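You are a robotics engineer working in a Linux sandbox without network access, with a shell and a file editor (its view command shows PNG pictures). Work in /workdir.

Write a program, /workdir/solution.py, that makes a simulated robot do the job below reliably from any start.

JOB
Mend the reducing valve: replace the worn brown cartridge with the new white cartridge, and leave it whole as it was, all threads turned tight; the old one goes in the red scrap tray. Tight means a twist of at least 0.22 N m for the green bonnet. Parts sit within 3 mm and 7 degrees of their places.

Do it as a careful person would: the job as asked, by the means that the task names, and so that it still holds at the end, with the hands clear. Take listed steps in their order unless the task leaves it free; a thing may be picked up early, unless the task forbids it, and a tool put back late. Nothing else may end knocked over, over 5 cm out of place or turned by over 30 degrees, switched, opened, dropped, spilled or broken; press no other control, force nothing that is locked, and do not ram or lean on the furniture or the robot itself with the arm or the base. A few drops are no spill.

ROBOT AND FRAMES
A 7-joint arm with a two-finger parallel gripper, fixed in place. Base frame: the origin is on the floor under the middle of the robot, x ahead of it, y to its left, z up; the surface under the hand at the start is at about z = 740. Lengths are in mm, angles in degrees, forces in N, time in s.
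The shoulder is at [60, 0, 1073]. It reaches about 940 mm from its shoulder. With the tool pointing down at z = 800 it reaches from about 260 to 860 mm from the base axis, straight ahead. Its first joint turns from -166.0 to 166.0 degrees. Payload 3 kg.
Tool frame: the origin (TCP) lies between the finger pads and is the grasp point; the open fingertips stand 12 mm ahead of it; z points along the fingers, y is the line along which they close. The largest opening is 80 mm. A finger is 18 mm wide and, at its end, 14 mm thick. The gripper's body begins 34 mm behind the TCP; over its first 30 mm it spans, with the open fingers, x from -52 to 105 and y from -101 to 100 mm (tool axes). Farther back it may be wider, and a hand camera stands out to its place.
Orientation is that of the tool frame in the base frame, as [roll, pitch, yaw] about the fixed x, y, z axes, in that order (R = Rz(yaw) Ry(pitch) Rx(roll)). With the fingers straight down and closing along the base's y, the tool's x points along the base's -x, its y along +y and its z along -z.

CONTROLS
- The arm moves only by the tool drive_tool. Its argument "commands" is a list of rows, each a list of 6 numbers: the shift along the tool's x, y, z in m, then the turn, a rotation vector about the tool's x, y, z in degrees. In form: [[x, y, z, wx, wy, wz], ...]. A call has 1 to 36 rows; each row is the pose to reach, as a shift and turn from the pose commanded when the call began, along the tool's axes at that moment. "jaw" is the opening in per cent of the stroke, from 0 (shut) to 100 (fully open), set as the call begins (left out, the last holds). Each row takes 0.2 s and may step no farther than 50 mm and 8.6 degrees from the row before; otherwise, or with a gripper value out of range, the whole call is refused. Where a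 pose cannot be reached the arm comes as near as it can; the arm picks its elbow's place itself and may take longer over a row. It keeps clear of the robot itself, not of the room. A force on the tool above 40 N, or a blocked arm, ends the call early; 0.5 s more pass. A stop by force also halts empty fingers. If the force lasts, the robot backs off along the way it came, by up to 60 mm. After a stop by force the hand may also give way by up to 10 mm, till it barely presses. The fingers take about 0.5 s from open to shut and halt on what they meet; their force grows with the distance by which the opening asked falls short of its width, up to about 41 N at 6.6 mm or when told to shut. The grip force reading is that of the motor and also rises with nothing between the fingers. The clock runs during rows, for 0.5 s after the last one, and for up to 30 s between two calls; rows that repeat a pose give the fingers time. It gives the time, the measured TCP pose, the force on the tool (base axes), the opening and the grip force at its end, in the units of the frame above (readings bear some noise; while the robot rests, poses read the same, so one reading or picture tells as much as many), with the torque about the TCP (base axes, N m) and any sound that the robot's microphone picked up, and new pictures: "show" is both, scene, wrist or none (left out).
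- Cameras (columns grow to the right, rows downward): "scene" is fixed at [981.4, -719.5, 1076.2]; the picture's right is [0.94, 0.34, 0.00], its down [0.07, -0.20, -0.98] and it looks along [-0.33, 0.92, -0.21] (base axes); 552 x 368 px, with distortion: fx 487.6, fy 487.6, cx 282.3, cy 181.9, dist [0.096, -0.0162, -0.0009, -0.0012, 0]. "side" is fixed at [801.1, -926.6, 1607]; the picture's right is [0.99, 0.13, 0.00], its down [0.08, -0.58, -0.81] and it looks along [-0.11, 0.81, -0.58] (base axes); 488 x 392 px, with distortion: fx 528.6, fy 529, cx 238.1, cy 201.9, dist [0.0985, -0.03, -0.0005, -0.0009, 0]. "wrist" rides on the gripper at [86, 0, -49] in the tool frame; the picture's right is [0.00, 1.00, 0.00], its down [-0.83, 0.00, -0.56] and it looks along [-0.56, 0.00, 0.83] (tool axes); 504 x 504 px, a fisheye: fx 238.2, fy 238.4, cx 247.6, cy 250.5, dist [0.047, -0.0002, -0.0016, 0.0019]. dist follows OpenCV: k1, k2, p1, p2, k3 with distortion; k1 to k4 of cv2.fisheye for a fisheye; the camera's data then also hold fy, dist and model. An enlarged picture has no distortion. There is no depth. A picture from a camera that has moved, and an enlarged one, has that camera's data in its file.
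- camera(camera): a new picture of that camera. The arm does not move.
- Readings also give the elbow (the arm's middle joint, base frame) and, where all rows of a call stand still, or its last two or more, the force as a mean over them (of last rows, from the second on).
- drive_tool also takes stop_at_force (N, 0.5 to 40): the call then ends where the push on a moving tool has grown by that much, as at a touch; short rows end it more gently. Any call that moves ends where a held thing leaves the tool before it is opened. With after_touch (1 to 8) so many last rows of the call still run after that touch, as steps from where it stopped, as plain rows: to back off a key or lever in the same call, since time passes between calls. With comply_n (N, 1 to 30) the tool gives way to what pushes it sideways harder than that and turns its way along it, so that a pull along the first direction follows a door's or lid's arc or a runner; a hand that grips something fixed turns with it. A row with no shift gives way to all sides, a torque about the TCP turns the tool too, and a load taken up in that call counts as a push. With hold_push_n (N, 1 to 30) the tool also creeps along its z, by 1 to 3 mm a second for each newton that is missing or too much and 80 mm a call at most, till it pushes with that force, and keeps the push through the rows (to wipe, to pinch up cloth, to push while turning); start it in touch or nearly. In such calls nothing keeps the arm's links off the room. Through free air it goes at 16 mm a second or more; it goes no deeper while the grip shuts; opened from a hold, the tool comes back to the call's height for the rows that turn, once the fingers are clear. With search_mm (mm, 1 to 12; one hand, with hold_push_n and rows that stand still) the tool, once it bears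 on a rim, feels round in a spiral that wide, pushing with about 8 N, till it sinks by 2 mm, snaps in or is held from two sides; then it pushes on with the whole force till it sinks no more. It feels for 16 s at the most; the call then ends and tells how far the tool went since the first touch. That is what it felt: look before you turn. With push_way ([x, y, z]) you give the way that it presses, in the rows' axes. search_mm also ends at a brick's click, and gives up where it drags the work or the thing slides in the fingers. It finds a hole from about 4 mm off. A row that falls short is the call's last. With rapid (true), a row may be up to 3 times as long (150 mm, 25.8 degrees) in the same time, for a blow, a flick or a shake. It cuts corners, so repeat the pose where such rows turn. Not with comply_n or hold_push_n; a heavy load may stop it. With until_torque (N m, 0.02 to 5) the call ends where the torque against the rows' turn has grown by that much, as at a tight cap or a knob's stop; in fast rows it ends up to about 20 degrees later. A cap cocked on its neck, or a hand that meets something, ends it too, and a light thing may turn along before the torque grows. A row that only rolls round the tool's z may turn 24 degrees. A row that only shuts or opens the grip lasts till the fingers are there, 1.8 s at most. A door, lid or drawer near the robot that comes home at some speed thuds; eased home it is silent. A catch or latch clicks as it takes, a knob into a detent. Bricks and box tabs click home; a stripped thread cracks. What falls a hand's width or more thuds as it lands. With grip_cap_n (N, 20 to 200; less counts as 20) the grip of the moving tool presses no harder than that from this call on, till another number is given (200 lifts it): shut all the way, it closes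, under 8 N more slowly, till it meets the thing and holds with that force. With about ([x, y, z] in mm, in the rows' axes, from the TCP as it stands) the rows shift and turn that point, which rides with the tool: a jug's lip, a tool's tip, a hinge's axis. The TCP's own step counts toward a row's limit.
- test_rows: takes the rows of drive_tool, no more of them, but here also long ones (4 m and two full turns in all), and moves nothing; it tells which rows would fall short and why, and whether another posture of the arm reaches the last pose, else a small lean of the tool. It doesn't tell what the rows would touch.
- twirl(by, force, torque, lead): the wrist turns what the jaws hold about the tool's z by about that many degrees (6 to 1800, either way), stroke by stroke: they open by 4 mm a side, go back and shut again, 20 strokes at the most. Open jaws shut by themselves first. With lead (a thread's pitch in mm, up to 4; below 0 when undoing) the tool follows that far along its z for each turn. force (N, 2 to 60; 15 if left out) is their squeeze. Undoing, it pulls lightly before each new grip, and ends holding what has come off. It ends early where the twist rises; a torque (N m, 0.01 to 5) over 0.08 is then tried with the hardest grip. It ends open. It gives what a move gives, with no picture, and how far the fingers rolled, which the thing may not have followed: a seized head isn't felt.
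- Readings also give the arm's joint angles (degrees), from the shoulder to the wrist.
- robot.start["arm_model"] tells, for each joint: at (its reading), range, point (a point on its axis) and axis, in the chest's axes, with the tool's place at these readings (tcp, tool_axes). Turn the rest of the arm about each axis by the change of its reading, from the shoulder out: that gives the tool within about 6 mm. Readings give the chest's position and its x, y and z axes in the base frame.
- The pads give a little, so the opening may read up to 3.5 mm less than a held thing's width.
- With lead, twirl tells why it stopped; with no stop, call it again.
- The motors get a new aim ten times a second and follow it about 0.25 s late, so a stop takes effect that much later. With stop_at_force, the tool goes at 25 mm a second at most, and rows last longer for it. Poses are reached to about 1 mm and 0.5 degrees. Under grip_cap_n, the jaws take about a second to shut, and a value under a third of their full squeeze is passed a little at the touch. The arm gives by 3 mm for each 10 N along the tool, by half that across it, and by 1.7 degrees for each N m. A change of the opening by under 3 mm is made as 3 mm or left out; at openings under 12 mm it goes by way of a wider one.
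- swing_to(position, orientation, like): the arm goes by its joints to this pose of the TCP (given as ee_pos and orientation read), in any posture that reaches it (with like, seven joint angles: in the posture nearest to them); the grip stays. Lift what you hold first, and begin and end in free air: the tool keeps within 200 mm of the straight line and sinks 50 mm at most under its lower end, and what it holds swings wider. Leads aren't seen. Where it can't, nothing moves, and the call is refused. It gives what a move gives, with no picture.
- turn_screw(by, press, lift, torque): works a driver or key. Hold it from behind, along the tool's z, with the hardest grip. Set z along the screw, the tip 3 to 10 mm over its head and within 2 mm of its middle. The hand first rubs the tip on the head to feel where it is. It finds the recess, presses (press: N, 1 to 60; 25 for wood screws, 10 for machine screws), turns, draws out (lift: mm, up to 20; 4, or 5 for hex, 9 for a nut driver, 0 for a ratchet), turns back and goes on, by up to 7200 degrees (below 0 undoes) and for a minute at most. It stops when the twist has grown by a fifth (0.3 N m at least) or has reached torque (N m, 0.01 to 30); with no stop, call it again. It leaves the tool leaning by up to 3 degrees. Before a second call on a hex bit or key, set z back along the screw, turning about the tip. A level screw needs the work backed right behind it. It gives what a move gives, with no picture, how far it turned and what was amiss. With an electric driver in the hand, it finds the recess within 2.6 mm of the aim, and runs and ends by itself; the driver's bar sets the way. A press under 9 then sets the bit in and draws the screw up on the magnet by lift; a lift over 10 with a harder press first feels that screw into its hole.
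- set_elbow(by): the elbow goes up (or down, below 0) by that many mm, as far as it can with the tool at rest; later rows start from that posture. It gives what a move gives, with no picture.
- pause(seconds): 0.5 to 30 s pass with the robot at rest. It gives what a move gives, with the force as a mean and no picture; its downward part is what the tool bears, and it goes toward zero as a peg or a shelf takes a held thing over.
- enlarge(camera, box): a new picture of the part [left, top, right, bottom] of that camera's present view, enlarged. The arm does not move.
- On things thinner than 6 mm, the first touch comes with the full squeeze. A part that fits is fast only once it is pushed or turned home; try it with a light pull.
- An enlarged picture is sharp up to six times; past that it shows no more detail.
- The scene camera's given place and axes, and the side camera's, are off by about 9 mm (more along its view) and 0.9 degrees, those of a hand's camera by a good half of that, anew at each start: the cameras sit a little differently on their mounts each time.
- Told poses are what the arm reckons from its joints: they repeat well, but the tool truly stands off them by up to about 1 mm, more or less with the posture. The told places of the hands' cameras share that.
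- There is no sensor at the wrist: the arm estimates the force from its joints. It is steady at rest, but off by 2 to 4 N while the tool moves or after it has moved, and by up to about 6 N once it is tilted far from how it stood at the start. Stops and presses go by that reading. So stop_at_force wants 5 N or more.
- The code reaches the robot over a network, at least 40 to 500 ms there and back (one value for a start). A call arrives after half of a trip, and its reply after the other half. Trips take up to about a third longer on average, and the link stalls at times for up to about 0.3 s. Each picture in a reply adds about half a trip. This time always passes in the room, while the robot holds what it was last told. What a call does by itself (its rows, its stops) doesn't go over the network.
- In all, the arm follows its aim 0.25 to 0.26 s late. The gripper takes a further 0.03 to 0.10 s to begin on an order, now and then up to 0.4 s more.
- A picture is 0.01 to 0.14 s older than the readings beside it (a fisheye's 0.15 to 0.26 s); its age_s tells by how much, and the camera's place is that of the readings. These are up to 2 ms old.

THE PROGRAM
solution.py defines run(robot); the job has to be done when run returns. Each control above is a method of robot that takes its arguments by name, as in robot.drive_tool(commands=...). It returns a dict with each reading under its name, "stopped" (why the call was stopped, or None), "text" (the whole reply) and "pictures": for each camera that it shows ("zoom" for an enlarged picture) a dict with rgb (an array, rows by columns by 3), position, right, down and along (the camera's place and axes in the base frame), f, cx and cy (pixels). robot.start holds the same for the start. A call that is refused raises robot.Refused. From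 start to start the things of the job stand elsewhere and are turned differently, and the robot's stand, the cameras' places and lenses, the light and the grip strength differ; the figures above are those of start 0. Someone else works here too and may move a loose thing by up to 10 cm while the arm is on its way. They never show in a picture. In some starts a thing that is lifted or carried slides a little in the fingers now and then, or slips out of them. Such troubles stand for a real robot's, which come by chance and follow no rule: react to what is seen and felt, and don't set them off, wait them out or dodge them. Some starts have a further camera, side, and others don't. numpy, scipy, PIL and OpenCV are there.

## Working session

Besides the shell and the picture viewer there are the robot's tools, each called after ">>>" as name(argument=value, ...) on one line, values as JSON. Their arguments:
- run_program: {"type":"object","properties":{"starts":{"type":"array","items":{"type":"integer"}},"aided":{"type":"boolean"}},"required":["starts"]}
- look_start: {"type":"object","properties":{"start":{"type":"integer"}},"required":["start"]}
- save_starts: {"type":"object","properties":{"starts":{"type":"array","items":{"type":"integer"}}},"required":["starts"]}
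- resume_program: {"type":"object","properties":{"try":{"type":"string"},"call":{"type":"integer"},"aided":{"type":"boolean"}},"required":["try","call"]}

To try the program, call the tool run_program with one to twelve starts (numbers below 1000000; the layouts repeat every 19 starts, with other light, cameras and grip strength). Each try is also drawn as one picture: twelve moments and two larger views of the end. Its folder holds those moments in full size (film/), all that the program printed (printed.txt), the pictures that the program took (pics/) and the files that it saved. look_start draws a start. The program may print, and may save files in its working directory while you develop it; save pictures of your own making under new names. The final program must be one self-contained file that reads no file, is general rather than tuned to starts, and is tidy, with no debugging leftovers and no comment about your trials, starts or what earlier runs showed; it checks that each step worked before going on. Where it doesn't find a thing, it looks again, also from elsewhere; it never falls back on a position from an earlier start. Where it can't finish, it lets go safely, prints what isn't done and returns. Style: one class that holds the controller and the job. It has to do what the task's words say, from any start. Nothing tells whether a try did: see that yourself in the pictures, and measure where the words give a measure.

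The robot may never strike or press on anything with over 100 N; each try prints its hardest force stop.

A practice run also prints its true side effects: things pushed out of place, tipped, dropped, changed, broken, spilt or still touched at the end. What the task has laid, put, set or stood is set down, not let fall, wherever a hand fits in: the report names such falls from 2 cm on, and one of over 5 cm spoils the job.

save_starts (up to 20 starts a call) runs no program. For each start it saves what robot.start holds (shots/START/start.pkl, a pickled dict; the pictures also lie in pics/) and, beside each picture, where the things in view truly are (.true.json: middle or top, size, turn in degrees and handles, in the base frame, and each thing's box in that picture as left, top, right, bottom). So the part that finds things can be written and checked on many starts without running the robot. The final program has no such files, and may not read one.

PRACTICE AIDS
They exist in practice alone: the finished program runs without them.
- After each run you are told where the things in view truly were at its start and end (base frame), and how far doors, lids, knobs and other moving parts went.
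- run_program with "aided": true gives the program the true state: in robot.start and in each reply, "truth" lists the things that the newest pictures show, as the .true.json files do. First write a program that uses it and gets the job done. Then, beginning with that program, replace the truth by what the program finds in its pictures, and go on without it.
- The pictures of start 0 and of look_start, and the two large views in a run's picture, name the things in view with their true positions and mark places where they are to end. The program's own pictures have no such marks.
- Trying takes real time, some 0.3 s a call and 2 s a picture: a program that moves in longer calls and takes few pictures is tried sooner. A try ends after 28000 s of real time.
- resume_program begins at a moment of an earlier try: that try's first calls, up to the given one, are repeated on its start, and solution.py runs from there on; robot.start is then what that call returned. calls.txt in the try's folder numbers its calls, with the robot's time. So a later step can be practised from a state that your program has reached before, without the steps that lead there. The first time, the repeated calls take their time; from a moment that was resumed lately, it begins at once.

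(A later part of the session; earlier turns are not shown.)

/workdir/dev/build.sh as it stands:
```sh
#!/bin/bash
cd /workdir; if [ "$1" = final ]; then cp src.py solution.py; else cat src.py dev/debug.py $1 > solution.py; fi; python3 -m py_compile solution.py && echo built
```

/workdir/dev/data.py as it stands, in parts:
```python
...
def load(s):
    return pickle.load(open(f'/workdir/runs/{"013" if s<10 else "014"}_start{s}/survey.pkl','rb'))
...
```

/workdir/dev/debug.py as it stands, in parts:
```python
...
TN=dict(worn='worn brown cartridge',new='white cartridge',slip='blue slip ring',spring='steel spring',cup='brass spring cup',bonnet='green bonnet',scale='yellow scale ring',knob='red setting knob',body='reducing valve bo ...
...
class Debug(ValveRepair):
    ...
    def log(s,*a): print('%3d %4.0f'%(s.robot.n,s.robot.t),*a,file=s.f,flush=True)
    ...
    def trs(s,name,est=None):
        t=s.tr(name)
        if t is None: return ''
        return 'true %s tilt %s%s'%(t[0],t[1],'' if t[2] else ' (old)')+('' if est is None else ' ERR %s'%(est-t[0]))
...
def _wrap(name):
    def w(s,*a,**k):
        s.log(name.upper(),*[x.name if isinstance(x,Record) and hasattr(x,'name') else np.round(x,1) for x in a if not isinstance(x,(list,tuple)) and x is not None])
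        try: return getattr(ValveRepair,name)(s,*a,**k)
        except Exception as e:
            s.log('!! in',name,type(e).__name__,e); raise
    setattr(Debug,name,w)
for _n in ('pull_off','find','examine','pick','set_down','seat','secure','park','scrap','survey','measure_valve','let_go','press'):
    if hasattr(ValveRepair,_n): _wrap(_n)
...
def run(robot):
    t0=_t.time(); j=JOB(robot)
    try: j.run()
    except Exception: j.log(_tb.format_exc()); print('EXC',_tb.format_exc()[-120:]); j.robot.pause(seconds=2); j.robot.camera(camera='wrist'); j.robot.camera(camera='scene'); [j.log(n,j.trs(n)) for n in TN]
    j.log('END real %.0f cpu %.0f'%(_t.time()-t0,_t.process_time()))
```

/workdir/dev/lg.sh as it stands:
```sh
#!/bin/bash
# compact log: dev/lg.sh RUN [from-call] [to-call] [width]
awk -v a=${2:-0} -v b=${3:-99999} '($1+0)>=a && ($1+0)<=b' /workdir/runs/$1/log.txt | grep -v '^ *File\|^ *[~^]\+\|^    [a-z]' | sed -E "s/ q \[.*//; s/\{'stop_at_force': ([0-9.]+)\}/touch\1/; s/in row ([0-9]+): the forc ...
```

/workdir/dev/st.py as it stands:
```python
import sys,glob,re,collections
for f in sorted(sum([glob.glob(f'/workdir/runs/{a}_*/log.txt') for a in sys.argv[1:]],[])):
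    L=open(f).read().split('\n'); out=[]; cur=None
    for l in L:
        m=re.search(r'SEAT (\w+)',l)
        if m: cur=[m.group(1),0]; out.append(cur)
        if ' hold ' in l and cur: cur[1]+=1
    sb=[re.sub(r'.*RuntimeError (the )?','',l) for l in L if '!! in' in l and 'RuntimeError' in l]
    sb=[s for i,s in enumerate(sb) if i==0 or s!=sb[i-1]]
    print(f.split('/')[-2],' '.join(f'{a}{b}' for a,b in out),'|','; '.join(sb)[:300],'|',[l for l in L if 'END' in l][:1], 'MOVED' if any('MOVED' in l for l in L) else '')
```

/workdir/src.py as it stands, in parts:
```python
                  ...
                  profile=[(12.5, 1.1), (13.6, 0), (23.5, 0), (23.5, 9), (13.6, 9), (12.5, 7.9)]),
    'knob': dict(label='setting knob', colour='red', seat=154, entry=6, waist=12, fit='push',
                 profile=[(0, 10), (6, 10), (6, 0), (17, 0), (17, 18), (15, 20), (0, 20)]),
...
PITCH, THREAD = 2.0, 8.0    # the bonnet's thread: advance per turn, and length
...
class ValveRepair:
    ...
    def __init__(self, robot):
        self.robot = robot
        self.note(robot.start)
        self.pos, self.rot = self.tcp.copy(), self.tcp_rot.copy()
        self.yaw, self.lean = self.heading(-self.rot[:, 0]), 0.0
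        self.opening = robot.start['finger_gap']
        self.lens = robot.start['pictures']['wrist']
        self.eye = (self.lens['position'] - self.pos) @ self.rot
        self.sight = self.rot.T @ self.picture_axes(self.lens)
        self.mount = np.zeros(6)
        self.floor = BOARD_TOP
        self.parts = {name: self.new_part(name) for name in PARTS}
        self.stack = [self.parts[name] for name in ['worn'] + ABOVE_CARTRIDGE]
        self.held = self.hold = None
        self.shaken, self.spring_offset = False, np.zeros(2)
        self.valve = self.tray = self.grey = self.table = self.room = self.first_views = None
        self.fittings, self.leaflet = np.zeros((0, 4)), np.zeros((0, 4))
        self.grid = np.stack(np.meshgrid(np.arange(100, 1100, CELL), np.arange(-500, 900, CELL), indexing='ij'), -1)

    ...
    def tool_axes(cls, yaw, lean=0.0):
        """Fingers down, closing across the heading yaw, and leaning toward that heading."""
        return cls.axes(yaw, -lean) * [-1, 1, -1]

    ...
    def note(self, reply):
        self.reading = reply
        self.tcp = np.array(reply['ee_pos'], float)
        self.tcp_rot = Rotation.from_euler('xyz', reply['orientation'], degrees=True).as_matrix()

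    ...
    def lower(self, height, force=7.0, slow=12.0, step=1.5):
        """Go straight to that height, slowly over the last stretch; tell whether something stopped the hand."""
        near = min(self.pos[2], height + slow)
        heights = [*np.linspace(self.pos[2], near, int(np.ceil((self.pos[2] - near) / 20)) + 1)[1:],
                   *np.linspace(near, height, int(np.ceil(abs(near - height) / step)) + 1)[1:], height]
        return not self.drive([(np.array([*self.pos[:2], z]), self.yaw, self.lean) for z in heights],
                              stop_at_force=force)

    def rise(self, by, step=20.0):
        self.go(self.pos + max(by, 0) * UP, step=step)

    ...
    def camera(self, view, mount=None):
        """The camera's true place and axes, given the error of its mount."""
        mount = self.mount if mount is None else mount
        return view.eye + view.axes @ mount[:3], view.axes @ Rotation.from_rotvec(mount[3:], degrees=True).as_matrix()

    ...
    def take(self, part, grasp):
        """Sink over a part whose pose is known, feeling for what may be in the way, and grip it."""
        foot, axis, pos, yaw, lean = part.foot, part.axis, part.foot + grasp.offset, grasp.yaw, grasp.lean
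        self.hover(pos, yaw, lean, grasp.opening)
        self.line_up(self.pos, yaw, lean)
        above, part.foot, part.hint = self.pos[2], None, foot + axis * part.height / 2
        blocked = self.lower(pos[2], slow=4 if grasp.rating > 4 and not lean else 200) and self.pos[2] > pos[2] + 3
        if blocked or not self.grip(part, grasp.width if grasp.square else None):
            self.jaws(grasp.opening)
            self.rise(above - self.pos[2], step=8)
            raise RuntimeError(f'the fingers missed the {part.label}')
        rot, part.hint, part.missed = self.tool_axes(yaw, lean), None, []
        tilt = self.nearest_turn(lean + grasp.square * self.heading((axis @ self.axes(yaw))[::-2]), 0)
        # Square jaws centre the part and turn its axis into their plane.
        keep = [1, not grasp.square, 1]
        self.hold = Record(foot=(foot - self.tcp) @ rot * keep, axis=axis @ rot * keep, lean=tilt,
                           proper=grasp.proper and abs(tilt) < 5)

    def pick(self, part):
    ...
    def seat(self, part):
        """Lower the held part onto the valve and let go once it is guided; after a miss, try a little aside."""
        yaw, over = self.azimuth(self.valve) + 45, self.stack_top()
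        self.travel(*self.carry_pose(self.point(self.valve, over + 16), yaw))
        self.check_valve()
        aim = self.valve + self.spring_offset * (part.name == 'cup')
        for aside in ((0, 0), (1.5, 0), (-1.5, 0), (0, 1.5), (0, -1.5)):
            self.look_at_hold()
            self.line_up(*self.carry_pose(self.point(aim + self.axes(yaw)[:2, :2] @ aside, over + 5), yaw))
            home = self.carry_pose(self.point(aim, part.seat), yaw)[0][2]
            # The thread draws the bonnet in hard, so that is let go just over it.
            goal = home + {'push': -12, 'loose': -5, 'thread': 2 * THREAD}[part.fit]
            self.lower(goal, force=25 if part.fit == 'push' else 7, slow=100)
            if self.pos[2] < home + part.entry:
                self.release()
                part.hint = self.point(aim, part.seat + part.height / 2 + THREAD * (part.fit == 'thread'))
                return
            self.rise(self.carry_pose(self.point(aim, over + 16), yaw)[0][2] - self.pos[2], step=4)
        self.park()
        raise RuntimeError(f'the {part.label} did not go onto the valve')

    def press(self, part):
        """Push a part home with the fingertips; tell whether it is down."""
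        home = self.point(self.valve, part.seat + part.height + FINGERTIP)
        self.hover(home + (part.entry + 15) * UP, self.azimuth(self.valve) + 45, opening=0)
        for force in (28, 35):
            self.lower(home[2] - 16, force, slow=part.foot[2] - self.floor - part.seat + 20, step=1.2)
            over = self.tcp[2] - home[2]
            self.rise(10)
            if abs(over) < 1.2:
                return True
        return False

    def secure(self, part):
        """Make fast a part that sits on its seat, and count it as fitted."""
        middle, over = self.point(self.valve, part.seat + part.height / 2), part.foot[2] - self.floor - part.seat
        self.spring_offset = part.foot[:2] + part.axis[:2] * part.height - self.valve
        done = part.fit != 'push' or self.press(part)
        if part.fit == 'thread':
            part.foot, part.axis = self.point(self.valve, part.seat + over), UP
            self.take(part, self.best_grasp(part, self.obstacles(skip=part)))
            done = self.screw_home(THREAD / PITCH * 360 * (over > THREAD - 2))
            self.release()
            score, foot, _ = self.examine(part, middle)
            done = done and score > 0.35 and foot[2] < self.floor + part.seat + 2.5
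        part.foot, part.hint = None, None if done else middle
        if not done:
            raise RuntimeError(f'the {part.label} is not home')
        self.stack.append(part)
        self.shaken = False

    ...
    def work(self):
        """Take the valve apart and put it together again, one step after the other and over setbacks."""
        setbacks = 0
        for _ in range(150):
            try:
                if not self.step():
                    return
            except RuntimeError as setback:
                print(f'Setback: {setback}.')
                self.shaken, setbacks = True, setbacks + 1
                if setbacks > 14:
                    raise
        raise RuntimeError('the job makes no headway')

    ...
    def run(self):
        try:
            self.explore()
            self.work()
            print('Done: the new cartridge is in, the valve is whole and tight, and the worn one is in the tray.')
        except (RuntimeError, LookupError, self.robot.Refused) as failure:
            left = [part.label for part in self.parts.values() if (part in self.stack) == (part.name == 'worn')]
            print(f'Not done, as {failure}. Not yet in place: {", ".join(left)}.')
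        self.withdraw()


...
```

```bash
cd /workdir && python3 - <<'E'
s=open('src.py').read()
def rep(a,b,n=1):
    global s
    assert s.count(a)==n,(a,s.count(a))
    s=s.replace(a,b)
rep('''        self.robot = robot
        self.note(robot.start)
''','''        self.robot, self.snapped = robot, False
        self.note(robot.start)
''')
rep('''        self.reading = reply
''','''        self.reading = reply
        self.snapped |= 'heard: snap' in reply.get('text', '')
''')
rep('''        for force in (28, 35):
            self.lower(home[2] - 16, force, slow=part.foot[2] - self.floor - part.seat + 20, step=1.2)
            over = self.tcp[2] - home[2]
            self.rise(10)
            if abs(over) < 1.2:
                return True
        return False
''','''        for force in (28, 34, 39):
            self.lower(home[2] - 16, force, slow=part.foot[2] - self.floor - part.seat + 20, step=1.2)
            over = self.tcp[2] - home[2]
            self.rise(10)
            if abs(over) < 1.2 and (self.snapped or part.fit != 'snap'):
                break
        return abs(over) < 2
''')
rep("entry=6, waist=12, fit='push',","entry=6, waist=12, fit='snap',")
rep('''            goal = home + {'push': -12, 'loose': -5, 'thread': 2 * THREAD}[part.fit]
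            self.lower(goal, force=25 if part.fit == 'push' else 7, slow=100)
''','''            depth, force = {'loose': (5, 7), 'thread': (-2 * THREAD, 7)}.get(part.fit, (12, 25))
            self.lower(home - depth, force, slow=100)
''')
rep("done = part.fit != 'push' or self.press(part)","done = part.fit in ('loose', 'thread') or self.press(part)")
rep('''        rot, part.hint, part.missed = self.tool_axes(yaw, lean), None, []
''','''        rot, part.hint, part.missed, self.snapped = self.tool_axes(yaw, lean), None, [], False
''')
rep('''        keep = [1, not grasp.square, 1]
        self.hold = Record(foot=(foot - self.tcp) @ rot * keep, axis=axis @ rot * keep, lean=tilt,
                           proper=grasp.proper and abs(tilt) < 5)
''','''        foot, axis = np.array([foot - self.tcp, axis]) @ rot * [1, not grasp.square, 1]
        self.hold = Record(foot=foot, axis=axis / np.linalg.norm(axis), lean=tilt,
                           proper=grasp.proper and abs(tilt) < 5)
''')
rep("            except RuntimeError as setback:","            except (RuntimeError, self.robot.Refused) as setback:")
rep("        except (RuntimeError, LookupError, self.robot.Refused) as failure:","        except Exception as failure:")
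open('src.py','w').write(s)
E
cat >> dev/debug.py <<'E'
E
python3 - <<'E'
s=open('/workdir/dev/debug.py').read()
s=s.replace("""        except Exception as e:
            s.log('!! in',name,type(e).__name__,e); raise""","""        except Exception as e:
            s.log('!! in',name,type(e).__name__,e)
            if not isinstance(e,RuntimeError) and type(e) is not LookupError: s.log(_tb.format_exc())
            raise""")
s=s.replace("    j.log('END real","    if len(j.stack)<7 or 'worn' in [p.name for p in j.stack]: j.robot.pause(seconds=2); j.robot.camera(camera='wrist'); j.robot.camera(camera='scene'); [j.log(n,j.trs(n)) for n in TN]\n    j.log('END real")
open('/workdir/dev/debug.py','w').write(s)
E
python3 -c "
import pickle;d=pickle.load(open('/workdir/shots/0/start.pkl','rb'));print(d.keys());print(d['text'][:300])"; dev/build.sh
```

```text
dict_keys(['stopped', 'text', 'time', 'ee_pos', 'orientation', 'force', 'moment', 'finger_gap', 'finger_force', 'joint angles', 'elbow', 'chest position', 'chest axes', 'pictures', 'arm_model'])
time: 0.0
ee_pos: [416.2, 249.0, 1059.6]
orientation: [180.0, 0.0, -179.9]
force: [0.0, 0.0, 0.0]
moment: [0.01, 0.0, 0.0]
finger_gap: 80.0
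finger_force: 0.1
joint angles: [33.0, -18.7, 1.8, 140.5, 0.7, 58.2, 34.3]
elbow: [39.0, -11.1, 1398.9]
chest position: [-0.1, -0.2, 1072.9]
chest axes: [[1.0, 
built
```

>>> run_program(starts=[37,38,39,40,41,42,43,44,45,46,47,48], aided=true)

```text
start 37: the program ran to its end; ended at 786 s after 365 calls; force stops 0; side effects: none; picture: runs/029_start37/film.png
truly, at the start (base frame, mm): reducing valve body middle [658.0, 261.0, 788.0], turned -47.0 degrees; white cartridge middle [730.0, 55.0, 775.0], turned -173.0 degrees; yellow scale ring middle [658.0, 261.0, 898.0], turned -47.0 degrees; green bonnet middle [658.0, 261.0, 864.0], turned -47.0 degrees; red setting knob middle [658.0, 261.0, 913.0], turned -47.0 degrees; red scrap tray top [446.0, 481.0, 753.0], turned -49.0 degrees
truly, at the end (base frame, mm): reducing valve body middle [658.0, 261.0, 788.0], turned -47.0 degrees; white cartridge middle [658.0, 262.0, 829.0], turned -155.0 degrees; yellow scale ring middle [658.0, 260.0, 898.0], turned -48.0 degrees; green bonnet middle [658.0, 261.0, 864.0], turned -125.0 degrees; red setting knob middle [658.0, 261.0, 913.0], turned -63.0 degrees; worn brown cartridge middle [445.0, 482.0, 779.0], turned -19.0 degrees; red scrap tray top [446.0, 481.0, 753.0], turned -49.0 degrees; grey kitting board middle [694.0, 338.0, 744.0], turned -49.0 degrees; leaflet middle [684.0, 593.0, 882.0], turned -49.0 degrees; red scrap tray middle [446.0, 481.0, 764.0], turned -49.0 degrees
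Done: the new cartridge is in, the valve is whole and tight, and the worn one is in the tray.

start 38: the program ran to its end; ended at 863 s after 394 calls; force stops 0; side effects: none; picture: runs/029_start38/film.png
truly, at the start (base frame, mm): reducing valve body middle [762.0, 156.0, 788.0], turned -39.0 degrees; white cartridge middle [910.0, -138.0, 775.0], turned -7.0 degrees; yellow scale ring middle [762.0, 156.0, 898.0], turned -39.0 degrees; green bonnet middle [762.0, 156.0, 864.0], turned -39.0 degrees; red setting knob middle [762.0, 156.0, 913.0], turned -39.0 degrees; red scrap tray top [547.0, 301.0, 753.0], turned -45.0 degrees
truly, at the end (base frame, mm): reducing valve body middle [762.0, 156.0, 788.0], turned -39.0 degrees; white cartridge middle [763.0, 156.0, 829.0], turned -10.0 degrees; yellow scale ring middle [762.0, 157.0, 898.0], turned -39.0 degrees; green bonnet middle [762.0, 156.0, 864.0], turned -109.0 degrees; red setting knob middle [762.0, 156.0, 913.0], turned -39.0 degrees; worn brown cartridge middle [549.0, 301.0, 779.0], turned -20.0 degrees; red scrap tray top [547.0, 301.0, 753.0], turned -45.0 degrees; grey kitting board middle [806.0, 178.0, 744.0], turned -45.0 degrees; leaflet middle [776.0, 432.0, 882.0], turned -45.0 degrees; red scrap tray middle [547.0, 301.0, 764.0], turned -45.0 degrees
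Setback: the new cartridge is not at its place.
Done: the new cartridge is in, the valve is whole and tight, and the worn one is in the tray.

start 39: the program ran to its end; ended at 752 s after 359 calls; force stops 0; side effects: none; picture: runs/029_start39/film.png
truly, at the start (base frame, mm): reducing valve body middle [755.0, 218.0, 788.0], turned -78.0 degrees; white cartridge middle [812.0, 2.0, 775.0], turned -155.0 degrees; yellow scale ring middle [755.0, 218.0, 898.0], turned -78.0 degrees; green bonnet middle [755.0, 218.0, 864.0], turned -78.0 degrees; red setting knob middle [755.0, 218.0, 913.0], turned -78.0 degrees; red scrap tray top [553.0, 427.0, 753.0], turned -45.0 degrees; red scrap tray middle [553.0, 427.0, 764.0], turned -45.0 degrees
truly, at the end (base frame, mm): reducing valve body middle [755.0, 218.0, 788.0], turned -78.0 degrees; white cartridge middle [755.0, 218.0, 829.0], turned -138.0 degrees; yellow scale ring middle [755.0, 219.0, 898.0], turned -152.0 degrees; green bonnet middle [755.0, 218.0, 864.0], turned -143.0 degrees; red setting knob middle [755.0, 218.0, 913.0], turned -77.0 degrees; worn brown cartridge middle [552.0, 429.0, 779.0], turned -54.0 degrees; red scrap tray top [553.0, 427.0, 753.0], turned -45.0 degrees; grey kitting board middle [811.0, 302.0, 744.0], turned -45.0 degrees; leaflet middle [782.0, 556.0, 882.0], turned -45.0 degrees; red scrap tray middle [553.0, 427.0, 764.0], turned -45.0 degrees
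Done: the new cartridge is in, the valve is whole and tight, and the worn one is in the tray.

start 40: the program ran to its end; ended at 803 s after 372 calls; force stops 1, the hardest at 40 N; side effects: none; picture: runs/029_start40/film.png
truly, at the start (base frame, mm): reducing valve body middle [657.0, 166.0, 788.0], turned -63.0 degrees; white cartridge middle [900.0, -25.0, 775.0], turned -78.0 degrees; yellow scale ring middle [657.0, 166.0, 898.0], turned -63.0 degrees; green bonnet middle [657.0, 166.0, 864.0], turned -63.0 degrees; red setting knob middle [657.0, 166.0, 913.0], turned -63.0 degrees; red scrap tray top [505.0, 376.0, 753.0], turned -47.0 degrees
truly, at the end (base frame, mm): reducing valve body middle [657.0, 166.0, 788.0], turned -63.0 degrees; white cartridge middle [658.0, 166.0, 829.0], turned 29.0 degrees; yellow scale ring middle [657.0, 166.0, 898.0], turned -62.0 degrees; green bonnet middle [657.0, 166.0, 864.0], turned -125.0 degrees; red setting knob middle [657.0, 166.0, 913.0], turned -48.0 degrees; worn brown cartridge middle [505.0, 381.0, 779.0], turned -38.0 degrees; red scrap tray top [505.0, 376.0, 753.0], turned -47.0 degrees; grey kitting board middle [759.0, 245.0, 744.0], turned -47.0 degrees; red scrap tray middle [505.0, 376.0, 764.0], turned -47.0 degrees; leaflet middle [738.0, 499.0, 882.0], turned -47.0 degrees
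Done: the new cartridge is in, the valve is whole and tight, and the worn one is in the tray.

start 41: the program ran to its end; ended at 748 s after 382 calls; force stops 1, the hardest at 40 N; side effects: none; picture: runs/029_start41/film.png
truly, at the start (base frame, mm): reducing valve body middle [585.0, 192.0, 788.0], turned -32.0 degrees; white cartridge middle [730.0, -27.0, 775.0], turned -2.0 degrees; yellow scale ring middle [585.0, 192.0, 898.0], turned -32.0 degrees; green bonnet middle [585.0, 192.0, 864.0], turned -32.0 degrees; red setting knob middle [585.0, 192.0, 913.0], turned -32.0 degrees; red scrap tray top [440.0, 388.0, 753.0], turned -47.0 degrees; red scrap tray middle [440.0, 388.0, 764.0], turned -47.0 degrees
truly, at the end (base frame, mm): reducing valve body middle [585.0, 192.0, 788.0], turned -32.0 degrees; white cartridge middle [586.0, 192.0, 829.0], turned 20.0 degrees; yellow scale ring middle [585.0, 192.0, 898.0], turned -47.0 degrees; green bonnet middle [585.0, 192.0, 864.0], turned -79.0 degrees; red setting knob middle [585.0, 192.0, 913.0], turned -47.0 degrees; worn brown cartridge middle [440.0, 390.0, 779.0], turned -10.0 degrees; red scrap tray top [440.0, 388.0, 753.0], turned -47.0 degrees; grey kitting board middle [694.0, 255.0, 744.0], turned -47.0 degrees; red scrap tray middle [440.0, 388.0, 764.0], turned -47.0 degrees; leaflet middle [673.0, 510.0, 882.0], turned -47.0 degrees
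Setback: the fingers missed the slip ring.
Done: the new cartridge is in, the valve is whole and tight, and the worn one is in the tray.

start 42: the program ran to its end; ended at 823 s after 354 calls; force stops 0; side effects: none; picture: runs/029_start42/film.png
truly, at the start (base frame, mm): reducing valve body middle [526.0, 252.0, 788.0], turned -57.0 degrees; white cartridge middle [733.0, 40.0, 775.0], turned 176.0 degrees; yellow scale ring middle [526.0, 252.0, 898.0], turned -57.0 degrees; green bonnet middle [526.0, 252.0, 864.0], turned -57.0 degrees; red setting knob middle [526.0, 252.0, 913.0], turned -57.0 degrees; red scrap tray top [390.0, 468.0, 753.0], turned -46.0 degrees
truly, at the end (base frame, mm): reducing valve body middle [525.0, 252.0, 788.0], turned -56.0 degrees; white cartridge middle [526.0, 252.0, 829.0], turned -159.0 degrees; yellow scale ring middle [525.0, 251.0, 898.0], turned -57.0 degrees; green bonnet middle [525.0, 252.0, 864.0], turned -121.0 degrees; red setting knob middle [525.0, 252.0, 913.0], turned 64.0 degrees; worn brown cartridge middle [391.0, 471.0, 779.0], turned -30.0 degrees; red scrap tray top [390.0, 469.0, 753.0], turned -46.0 degrees; grey kitting board middle [646.0, 340.0, 744.0], turned -46.0 degrees; red scrap tray middle [390.0, 469.0, 764.0], turned -46.0 degrees; leaflet middle [621.0, 594.0, 882.0], turned -46.0 degrees
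Done: the new cartridge is in, the valve is whole and tight, and the worn one is in the tray.

start 43: the program ran to its end; ended at 732 s after 361 calls; force stops 0; side effects: none; picture: runs/029_start43/film.png
truly, at the start (base frame, mm): reducing valve body middle [734.0, 241.0, 788.0], turned -52.0 degrees; white cartridge middle [915.0, 82.0, 775.0], turned -20.0 degrees; yellow scale ring middle [734.0, 241.0, 898.0], turned -52.0 degrees; green bonnet middle [734.0, 241.0, 864.0], turned -52.0 degrees; red setting knob middle [734.0, 241.0, 913.0], turned -52.0 degrees; red scrap tray top [585.0, 425.0, 753.0], turned -46.0 degrees
truly, at the end (base frame, mm): reducing valve body middle [734.0, 241.0, 788.0], turned -52.0 degrees; white cartridge middle [735.0, 242.0, 829.0], turned 23.0 degrees; yellow scale ring middle [734.0, 241.0, 898.0], turned -142.0 degrees; green bonnet middle [734.0, 241.0, 864.0], turned -119.0 degrees; red setting knob middle [734.0, 241.0, 913.0], turned -82.0 degrees; worn brown cartridge middle [585.0, 425.0, 779.0], turned -33.0 degrees; red scrap tray top [585.0, 425.0, 753.0], turned -46.0 degrees; grey kitting board middle [840.0, 295.0, 744.0], turned -46.0 degrees; red scrap tray middle [585.0, 425.0, 764.0], turned -46.0 degrees; leaflet middle [817.0, 549.0, 882.0], turned -46.0 degrees
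Done: the new cartridge is in, the valve is whole and tight, and the worn one is in the tray.

start 44: the program ran to its end; ended at 767 s after 382 calls; force stops 0; side effects: none; picture: runs/029_start44/film.png
truly, at the start (base frame, mm): reducing valve body middle [644.0, 431.0, 788.0], turned -31.0 degrees; white cartridge middle [742.0, 253.0, 775.0], turned 8.0 degrees; yellow scale ring middle [644.0, 431.0, 898.0], turned -31.0 degrees; green bonnet middle [644.0, 431.0, 864.0], turned -31.0 degrees; red setting knob middle [644.0, 431.0, 913.0], turned -31.0 degrees; red scrap tray top [447.0, 537.0, 753.0], turned -42.0 degrees
truly, at the end (base frame, mm): reducing valve body middle [644.0, 431.0, 788.0], turned -31.0 degrees; white cartridge middle [645.0, 431.0, 829.0], turned 23.0 degrees; yellow scale ring middle [645.0, 431.0, 898.0], turned -1.0 degrees; green bonnet middle [644.0, 431.0, 864.0], turned -97.0 degrees; red setting knob middle [644.0, 431.0, 913.0], turned -46.0 degrees; worn brown cartridge middle [448.0, 539.0, 779.0], turned -13.0 degrees; red scrap tray top [447.0, 537.0, 753.0], turned -42.0 degrees; grey kitting board middle [710.0, 425.0, 744.0], turned -42.0 degrees; leaflet middle [670.0, 677.0, 882.0], turned -42.0 degrees; red scrap tray middle [447.0, 537.0, 764.0], turned -42.0 degrees
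Setback: the slip ring is not at its place.
Done: the new cartridge is in, the valve is whole and tight, and the worn one is in the tray.

start 45: the program ran to its end; ended at 1036 s after 413 calls; force stops 1, the hardest at 49 N; side effects: none; picture: runs/029_start45/film.png
truly, at the start (base frame, mm): reducing valve body middle [712.0, 197.0, 788.0], turned -43.0 degrees; white cartridge middle [857.0, 54.0, 775.0], turned 141.0 degrees; yellow scale ring middle [712.0, 197.0, 898.0], turned -43.0 degrees; green bonnet middle [712.0, 197.0, 864.0], turned -43.0 degrees; red setting knob middle [712.0, 197.0, 913.0], turned -43.0 degrees; red scrap tray top [549.0, 344.0, 753.0], turned -42.0 degrees; red scrap tray middle [549.0, 344.0, 764.0], turned -42.0 degrees
truly, at the end (base frame, mm): reducing valve body middle [712.0, 198.0, 788.0], turned -43.0 degrees; white cartridge middle [713.0, 198.0, 829.0], turned 136.0 degrees; blue slip ring middle [713.0, 198.0, 835.0], turned -103.0 degrees; steel spring middle [713.0, 197.0, 853.0], turned -57.0 degrees; brass spring cup middle [714.0, 197.0, 875.0], turned -29.0 degrees; yellow scale ring middle [650.0, 75.0, 753.0], turned -53.0 degrees; green bonnet middle [186.0, -17.0, 95.0], turned -51.0 degrees; red setting knob middle [576.0, 163.0, 759.0], turned -71.0 degrees; worn brown cartridge middle [548.0, 345.0, 779.0], turned -25.0 degrees; red scrap tray top [549.0, 344.0, 753.0], turned -42.0 degrees
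Setback: the bonnet slipped.
Setback: the bonnet slipped.
Setback: the arm was stopped on its way.
Setback: the bonnet found no level ground.
Setback: the bonnet found no level ground.
Setback: the bonnet found no level ground.
Setback: there is no room to set the bonnet down.
Setback: there is no room to set the bonnet down.
Setback: there is no room to set the bonnet down.
Setback: there is no room to set the bonnet down.
Setback: there is no room to set the bonnet down.
Setback: there is no room to set the bonnet down.
Setback: there is no room to set the bonnet down.
Setback: there is no room to set the bonnet down.
Setback: there is no room to set the bonnet down.
Not done, as there is no room to set the bonnet down. Not yet in place: bonnet, scale ring, setting knob.

start 46: the program ran to its end; ended at 740 s after 355 calls; force stops 1, the hardest at 42 N; side effects: none; picture: runs/029_start46/film.png
truly, at the start (base frame, mm): reducing valve body middle [644.0, 222.0, 788.0], turned -52.0 degrees; white cartridge middle [741.0, 330.0, 775.0], turned -82.0 degrees; yellow scale ring middle [644.0, 222.0, 898.0], turned -52.0 degrees; green bonnet middle [644.0, 222.0, 864.0], turned -52.0 degrees; red setting knob middle [644.0, 222.0, 913.0], turned -52.0 degrees; red scrap tray top [514.0, 448.0, 753.0], turned -47.0 degrees
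truly, at the end (base frame, mm): reducing valve body middle [644.0, 221.0, 788.0], turned -52.0 degrees; white cartridge middle [645.0, 222.0, 829.0], turned -90.0 degrees; yellow scale ring middle [645.0, 222.0, 898.0], turned -112.0 degrees; green bonnet middle [644.0, 221.0, 864.0], turned -131.0 degrees; red setting knob middle [644.0, 221.0, 913.0], turned 128.0 degrees; worn brown cartridge middle [515.0, 448.0, 779.0], turned -29.0 degrees; red scrap tray top [514.0, 448.0, 753.0], turned -47.0 degrees; grey kitting board middle [767.0, 315.0, 744.0], turned -47.0 degrees; red scrap tray middle [514.0, 448.0, 764.0], turned -47.0 degrees; leaflet middle [748.0, 569.0, 882.0], turned -47.0 degrees
Done: the new cartridge is in, the valve is whole and tight, and the worn one is in the tray.

start 47: the program ran to its end; ended at 829 s after 402 calls; force stops 0; side effects: none; picture: runs/029_start47/film.png
truly, at the start (base frame, mm): reducing valve body middle [565.0, 172.0, 788.0], turned -43.0 degrees; white cartridge middle [779.0, 56.0, 775.0], turned -141.0 degrees; yellow scale ring middle [565.0, 172.0, 898.0], turned -43.0 degrees; green bonnet middle [565.0, 172.0, 864.0], turned -43.0 degrees; red setting knob middle [565.0, 172.0, 913.0], turned -43.0 degrees; red scrap tray top [435.0, 411.0, 753.0], turned -48.0 degrees; red scrap tray middle [435.0, 411.0, 764.0], turned -48.0 degrees
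truly, at the end (base frame, mm): reducing valve body middle [565.0, 172.0, 788.0], turned -43.0 degrees; white cartridge middle [566.0, 172.0, 829.0], turned -127.0 degrees; yellow scale ring middle [565.0, 172.0, 898.0], turned -42.0 degrees; green bonnet middle [565.0, 172.0, 864.0], turned -113.0 degrees; red setting knob middle [565.0, 172.0, 913.0], turned -117.0 degrees; worn brown cartridge middle [436.0, 413.0, 779.0], turned -12.0 degrees; red scrap tray top [435.0, 411.0, 753.0], turned -48.0 degrees; grey kitting board middle [687.0, 275.0, 744.0], turned -48.0 degrees; red scrap tray middle [435.0, 411.0, 764.0], turned -48.0 degrees; leaflet middle [670.0, 530.0, 882.0], turned -48.0 degrees
Done: the new cartridge is in, the valve is whole and tight, and the worn one is in the tray.

start 48: the program ran to its end; ended at 829 s after 353 calls; force stops 1, the hardest at 40 N; side effects: none; picture: runs/029_start48/film.png
truly, at the start (base frame, mm): reducing valve body middle [669.0, 294.0, 788.0], turned -36.0 degrees; white cartridge middle [785.0, 55.0, 775.0], turned 0.0 degrees; yellow scale ring middle [669.0, 294.0, 898.0], turned -36.0 degrees; green bonnet middle [669.0, 294.0, 864.0], turned -36.0 degrees; red setting knob middle [669.0, 294.0, 913.0], turned -36.0 degrees; red scrap tray top [443.0, 500.0, 753.0], turned -45.0 degrees; red scrap tray middle [443.0, 500.0, 764.0], turned -45.0 degrees
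truly, at the end (base frame, mm): reducing valve body middle [669.0, 294.0, 788.0], turned -36.0 degrees; white cartridge middle [670.0, 295.0, 829.0], turned 53.0 degrees; yellow scale ring middle [669.0, 294.0, 898.0], turned -35.0 degrees; green bonnet middle [669.0, 294.0, 864.0], turned -111.0 degrees; red setting knob middle [669.0, 294.0, 913.0], turned -36.0 degrees; worn brown cartridge middle [443.0, 500.0, 779.0], turned -9.0 degrees; red scrap tray top [443.0, 500.0, 753.0], turned -45.0 degrees; grey kitting board middle [702.0, 377.0, 744.0], turned -45.0 degrees; leaflet middle [671.0, 631.0, 882.0], turned -45.0 degrees; red scrap tray middle [443.0, 500.0, 764.0], turned -45.0 degrees
Done: the new cartridge is in, the valve is whole and tight, and the worn one is in the tray.
```

```bash
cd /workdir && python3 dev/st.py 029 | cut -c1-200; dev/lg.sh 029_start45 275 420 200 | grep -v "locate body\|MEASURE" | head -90
```

```text
029_start37 new2 slip1 spring2 cup1 bonnet1 scale1 knob1 |  | ['365  786 END real 897 cpu 19'] 
029_start38 new1 slip1 spring1 cup1 bonnet1 scale1 knob1 | new cartridge is not at its place | ['394  863 END real 930 cpu 30'] 
029_start39 new1 slip1 spring1 cup1 bonnet1 scale1 knob1 |  | ['359  752 END real 857 cpu 39'] 
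029_start40 new1 slip1 spring1 cup1 bonnet1 scale1 knob1 |  | ['372  803 END real 922 cpu 20'] 
029_start41 new1 slip1 spring2 cup1 bonnet1 scale1 knob1 | fingers missed the slip ring | ['382  748 END real 853 cpu 26'] 
029_start42 new1 slip1 spring1 cup1 bonnet1 scale1 knob1 |  | ['354  823 END real 884 cpu 22'] 
029_start43 new1 slip1 spring1 cup1 bonnet1 scale1 knob1 |  | ['361  732 END real 854 cpu 33'] 
029_start44 new1 slip1 spring1 cup1 bonnet1 scale1 knob1 | slip ring is not at its place | ['382  767 END real 899 cpu 26'] 
029_start45 new1 slip1 spring2 cup1 bonnet0 | bonnet slipped; arm was stopped on its way; bonnet found no level ground; there is no room to set the bonnet down | ['413 1035 END real 1103 cpu 86'] 
029_start46 new1 slip1 spring2 cup1 bonnet1 scale1 knob1 |  | ['355  740 END real 862 cpu 22'] 
029_start47 new3 slip1 spring1 cup1 bonnet1 scale1 knob1 |  | ['402  829 END real 958 cpu 62'] 
029_start48 new1 slip1 spring1 cup1 bonnet1 scale1 knob1 |  | ['353  829 END real 938 cpu 20'] 
275 615 !! in seat RuntimeError the bonnet slipped
275 615 FIND bonnet
275 615 EXAMINE bonnet [754.2 69.4 798.2]
281 626 pose bonnet at [754.2 69.4 798.2] -> [792.6 129.6 825.4] slope 99 head -130 score 0.11 true [839. -17. 735.] tilt 98 ERR [-77.4 109.3 56.5] cpu 9.8
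281 626 SURVEY
288 652 sightings bonnet [832.5 -17.5 790.1] [772.5 17.5 790.1] [720. 67.5 845.1] [625. 245. 790.1] true [839. -17. 735.] tilt 98
288 652 EXAMINE bonnet [832.5 -17.5 790.1]
294 666 pose bonnet at [832.5 -17.5 790.1] -> [795.4 2.4 781.6] slope 98 head -24 score 0.54 true [839. -17. 735.] tilt 98 ERR [ 0.6 -0.6 14. ] cpu 9.8
294 666 PICK bonnet
296 681 locate bonnet 1 [794.8 2.4 781.6] shift [-0.6 -0.1 0. ] score 0.46 true [839. -17. 735.] tilt 98 ERR [-0. -0.7 14. ]
296 681 take bonnet [856.1 -25.5 775. ] rating -1.5 room 12.0 yaw -24 lean 15 w 43.0 open 63 sq 1 pr 1
300 694 grip bonnet True 43.1 26.9 F [-0.1, -0.2, -0.8] off [-0.7 0.2 -0.1]
300 694 holds [ 62.6 0. -23.7] [-0.9 -0. 0.4] lean 113 False
301 696 PARK
301 696 SET_DOWN [825. -25. 749.2] -31.9 23.1
302 699 drive {} 5 [839.3, -34.3, 816.5] [-179.9, 23.0, 148.1] F [1.3, 1.3, -2.4] M [-0.2, 0.16, -0.13] gap 0.0 21.4 in row 5: the held thing left the tool; the commanded pose is now t 
302 699 LET_GO
304 703 !! in set_down RuntimeError the bonnet slipped
304 703 !! in park RuntimeError the bonnet slipped
304 703 FIND bonnet
304 703 EXAMINE bonnet [839.3 -34.3 798.2]
310 713 pose bonnet at [839.3 -34.3 798.2] -> [795.7 -6.6 781.9] slope 98 head -30 score 0.54 true [837. -30. 732.] tilt 98 ERR [ 0.8 -0.6 17. ] cpu 9.5
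310 713 PICK bonnet
312 728 locate bonnet 1 [795.3 -6.9 781.9] shift [-0.3 -0.3 0. ] score 0.42 true [837. -30. 732.] tilt 98 ERR [ 0.5 -0.9 17. ]
312 728 take bonnet [853.8 -40.2 775.1] rating -1.5 room 12.0 yaw -30 lean 15 w 43.0 open 63 sq 1 pr 1
316 741 grip bonnet True 42.8 27.2 F [0.0, -1.1, -0.5] off [ 0.1 -0.4 0.2]
316 741 holds [ 63.6 0. -23.9] [-0.9 -0. 0.4] lean 113 False
317 744 PARK
317 744 SET_DOWN [825. -25. 749.2] -31.9 23.3
319 749 drive touch7.0 15 [841.6, -35.2, 779.2] [180.0, 23.0, 148.0] F [1.9, -0.4, -1.6] M [-0.14, 0.17, 0.0] gap 42.8 26.7 r14 
321 754 FIND bonnet
321 754 EXAMINE bonnet [825. -25. 778.3]
327 764 pose bonnet at [825. -25. 778.3] -> [773.5 -25.7 781.9] slope 98 head -26 score 0.53 true [817. -46. 728.] tilt 98 ERR [ 0.3 -0.7 21.4] cpu 9.9
327 764 PICK bonnet
329 776 locate bonnet 1 [773.7 -26.2 781.9] shift [ 0.1 -0.5 -0. ] score 0.60 true [817. -46. 728.] tilt 98 ERR [ 0.4 -1.2 21.4]
329 776 take bonnet [834.4 -55.4 772.5] rating 3.1 room 12.0 yaw 154 lean 0 w 43.0 open 63 sq 1 pr 1
334 791 grip bonnet True 43.1 27.0 F [1.0, -1.5, -0.4] off [-0.6 -0.6 0.5]
334 791 holds [-67.1 -0. -8.9] [ 1. -0. 0.1] lean -98 False
335 793 PARK
335 793 SET_DOWN [825. -25. 749.2] 43.1 -8.0
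337 801 drive touch7.0 15 [811.0, -38.2, 778.6] [179.9, -8.0, -136.8] F [0.1, -0.9, -1.8] M [0.0, -0.07, -0.18] gap 43.1 26.5 r12 
339 806 FIND bonnet
339 806 EXAMINE bonnet [825. -25. 778.3]
345 816 pose bonnet at [825. -25. 778.3] -> [855.2 9.2 781.6] slope 98 head -136 score 0.51 true [820. -24. 727.] tilt 98 ERR [ 0.2 -0.5 22.2] cpu 10.0
345 816 PICK bonnet
347 832 locate bonnet 1 [855.7 8.8 781.6] shift [ 0.5 -0.5 0. ] score 0.61 true [820. -24. 727.] tilt 98 ERR [ 0.7 -0.9 22.2]
347 832 take bonnet [807.2 -38. 772.3] rating 6.5 room 12.0 yaw 44 lean 28 w 43.0 open 63 sq 1 pr 1
352 847 grip bonnet True 43.0 27.2 F [0.5, 0.8, -1.5] off [-0.3 -0.3 0.3]
352 847 holds [-64.1 0. 23.8] [ 0.9 0. -0.3] lean -70 False
353 849 PARK
353 849 SET_DOWN [825. -50. 749.2] 146.3 -65.0
354 855 drive {} 29 [818.9, -44.4, 811.3] [-179.9, -51.7, -32.9] F [-0.9, -1.2, 2.6] M [0.07, 0.05, -0.04] gap 43.1 27.9 in row 26: the force on the tool passed its limit at 49 N (the read 
354 855 !! in set_down RuntimeError the arm was stopped on its way
354 855 !! in park RuntimeError the arm was stopped on its way
354 855 PARK
354 855 SET_DOWN [825. -50. 749.2] 146.3 -65.0
356 860 drive touch7.0 15 [827.4, -50.4, 819.3] [179.9, -65.5, -34.0] F [0.0, -0.7, -0.1] M [-0.13, -0.2, -0.04] gap 43.1 27.2 r11 
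358 864 FIND bonnet
358 864 EXAMINE bonnet [825. -50. 778.3]
364 875 pose bonnet at [825. -50. 778.3] -> [812.7 -36.1 781.6] slope 98 head -34 score 0.52 true [853. -62. 728.] tilt 98 ERR [ 0.1 -1. 20.9] cpu 9.6
364 875 PICK bonnet
366 888 locate bonnet 1 [812. -36.1 781.6] shift [-0.7 -0. 0. ] score 0.48 true [853. -62. 728.] tilt 98 ERR [-0.6 -1. 20.9]
366 888 take bonnet [868.1 -73.4 774.9] rating -1.5 room 12.0 yaw -34 lean 15 w 43.0 open 63 sq 1 pr 1
371 903 grip bonnet True 43.3 26.6 F [0.9, 0.1, -3.5] off [0. 0.3 0.8]
371 903 holds [ 63.4 -0. -23. ] [-0.9 -0. 0.4] lean 113 False
372 905 PARK
372 905 SET_DOWN [825. -25. 749.2] -31.9 23.1
375 913 SURVEY
382 929 !! in set_down RuntimeError the bonnet found no level ground
382 929 !! in park RuntimeError the bonnet found no level ground
382 929 PARK
382 929 SET_DOWN [825. -75. 749.2] -35.6 23.1
385 943 SURVEY
392 960 !! in set_down RuntimeError the bonnet found no level ground
392 960 !! in park RuntimeError the bonnet found no level ground
392 960 PARK
392 960 SET_DOWN [775. -37.5 749.2] -33.0 23.1
395 973 SURVEY
402 989 !! in set_down RuntimeError the bonnet found no level ground
402 989 !! in park RuntimeError the bonnet found no level ground
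402 989 PARK
402 989 !! in park RuntimeError there is no room to set the bonnet down
402 989 PARK
402 989 !! in park RuntimeError there is no room to set the bonnet down
402 989 PARK
402 989 !! in park RuntimeError there is no room to set the bonnet down
402 989 PARK
402 989 !! in park RuntimeError there is no room to set the bonnet down
402 989 PARK
402 989 !! in park RuntimeError there is no room to set the bonnet down
```

View /workdir/runs/029_start45/film.png

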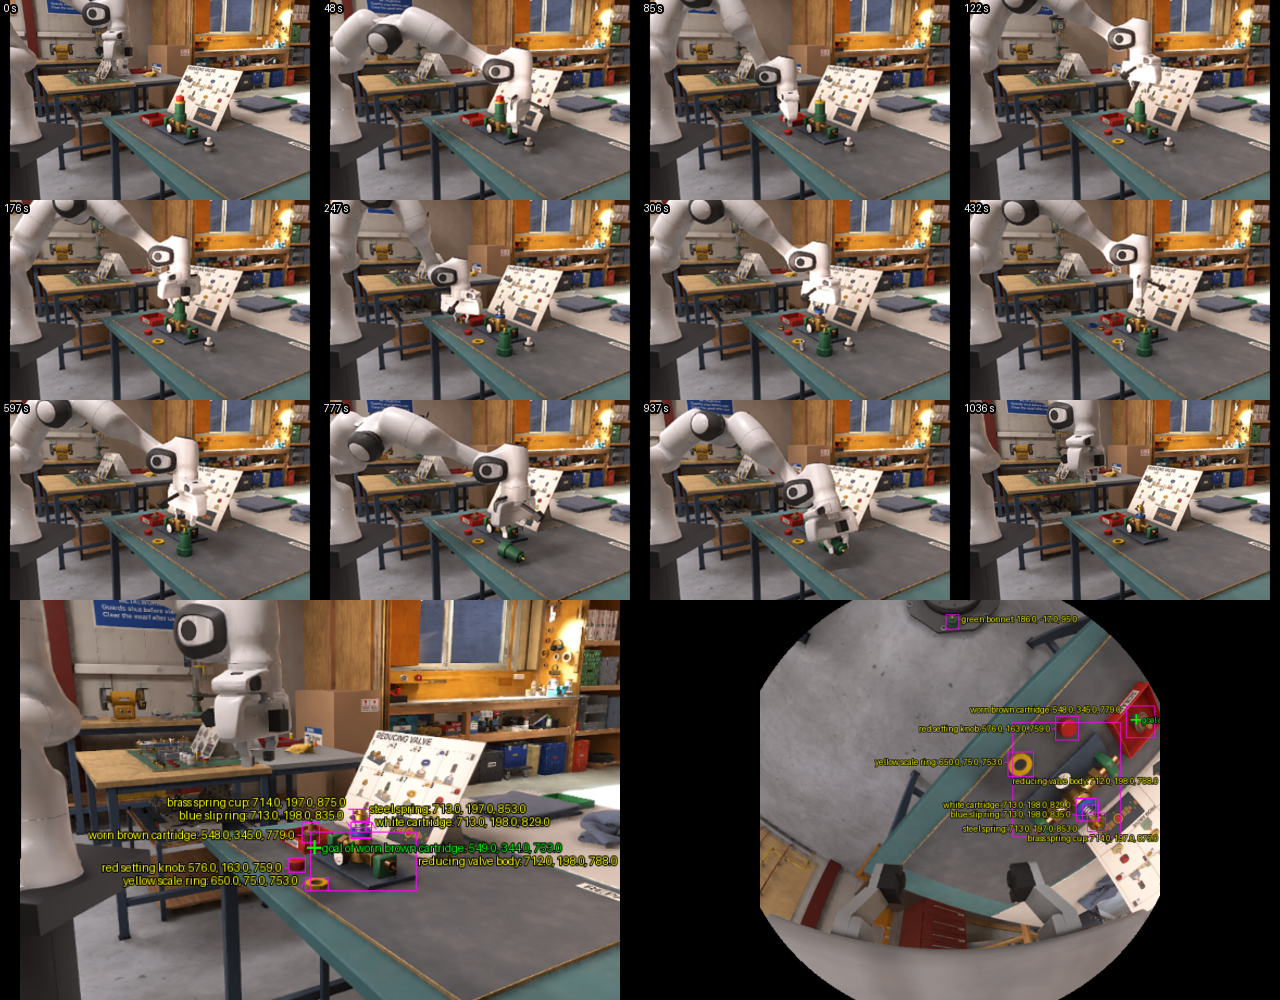

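```bash
cd /workdir && dev/lg.sh 029_start45 266 275 220 | tail -8; echo; grep -h "limit at" runs/029_start4[0168]/log.txt | cut -c1-140; echo; grep -n -B7 -A12 "fingers missed" runs/029_start41/log.txt | sed -E 's/ q \[.*//; s/ +/ /g' | cut -c1-180 | head -30
```

```text
271 607 grip bonnet True 44.0 26.8 F [0.9, -0.8, -2.6] off [ 0.1 0.1 -0.5]
271 607 holds [ 0.1 0. 67.5] [ 0. 0. -1.] lean 0 True
272 609 SEAT bonnet
273 612 drive {} 17 [754.2, 69.4, 969.2] [-179.7, -0.1, -129.4] F [0.9, -1.4, -1.5] M [-0.03, 0.01, -0.06] gap 0.0 21.2 in row 11: the held thing left the tool; the commanded pose is now ['heard: thud']
273 612 LET_GO
275 615 !! in seat RuntimeError the bonnet slipped
275 615 FIND bonnet
275 615 EXAMINE bonnet [754.2 69.4 798.2]

285  601    drive {'jaw': 0.0} 1 [657.6, 165.6, 892.4] [179.7, -0.2, -14.6] F [-1.5, -2.9, -1.8] M [-0.03, -0.06, 0.16] gap 43.5 35.1 in row
310  602    drive {'jaw': 0.0} 1 [585.3, 191.4, 888.4] [179.7, 0.0, -9.7] F [0.4, -2.4, -1.3] M [0.27, -0.19, -0.15] gap 43.2 31.5 in row 1:
179  389    drive {'stop_at_force': 39} 21 [645.9, 220.4, 868.4] [-179.9, -0.1, -114.3] F [-1.8, -0.2, 3.2] M [-0.07, 0.03, 0.03] gap 0.0 0.
336  786    drive {'jaw': 0.0} 1 [625.9, 161.8, 761.8] [180.0, 0.0, -118.8] F [1.6, 0.2, -0.6] M [-0.1, 0.12, 0.09] gap 32.9 28.9 in row 1: 

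106-173 346 SECURE new
107-173 346 PRESS new
108-175 354 drive {'stop_at_force': 28} 21 [586.0, 192.2, 867.1] [-179.6, 0.4, -114.9] F [-0.8, -1.8, 2.6] M [0.18, 0.07, 0.05] gap 0.0 22.0 in row 17: the force on the tool change
109-176 355 PICK slip
110-178 360 locate slip 1 [737.5 74.8 749.1] shift [-0.2 -0.3 0. ] score 0.79 true [727. 68. 749.] tilt 0 ERR [10.5 6.8 0.1]
111-178 360 take slip [737.5 74.8 762.6] rating 11.6 room 12.0 yaw 6 lean 0 w 43.8 open 64 sq 1 pr 1
112-183 367 grip slip False 0.0 22.3 F [0.6, -2.7, -0.2] off [0.1 0.7 0.6]
113:185 370 !! in pick RuntimeError the fingers missed the slip ring
114-185 370 FIND slip
115-185 370 EXAMINE slip [737.5 74.8 754.1]
116-191 379 pose slip at [737.5 74.8 754.1] -> [710.6 53.3 762.2] slope 83 head -14 score 0.15 true [693. 46. 749.] tilt 0 ERR [22.4 6.1 -9. ] cpu 3.6
117-191 379 SURVEY
118-198 397 sightings slip [677.5 50. 755.1] [715. 30. 755.1] [640. 75. 810.1] [715. 72.5 755.1] true [693. 46. 749.] tilt 0
119-198 397 EXAMINE slip [677.5 50. 755.1]
120-204 411 pose slip at [677.5 50. 755.1] -> [693.8 44.7 749.3] slope 0 head -157 score 0.77 true [693. 46. 749.] tilt 0 ERR [ 0.7 -1.3 0.1] cpu 0.3
121-204 411 PICK slip
122-206 414 locate slip 1 [693.5 44.3 749.1] shift [-0.2 -0.3 0. ] score 0.78 true [693. 46. 749.] tilt 0 ERR [ 0.5 -1.7 0.1]
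123-206 414 take slip [693.5 44.3 762.6] rating 9.0 room 9.2 yaw 64 lean 0 w 43.8 open 60 sq 1 pr 1
124-211 422 grip slip True 43.8 30.8 F [-0.9, -2.1, -0.8] off [ 0.3 -0. 0.2]
125-211 422 holds [ 0.1 0. 13.7] [ 0. 0. -1.] lean 0 True
```

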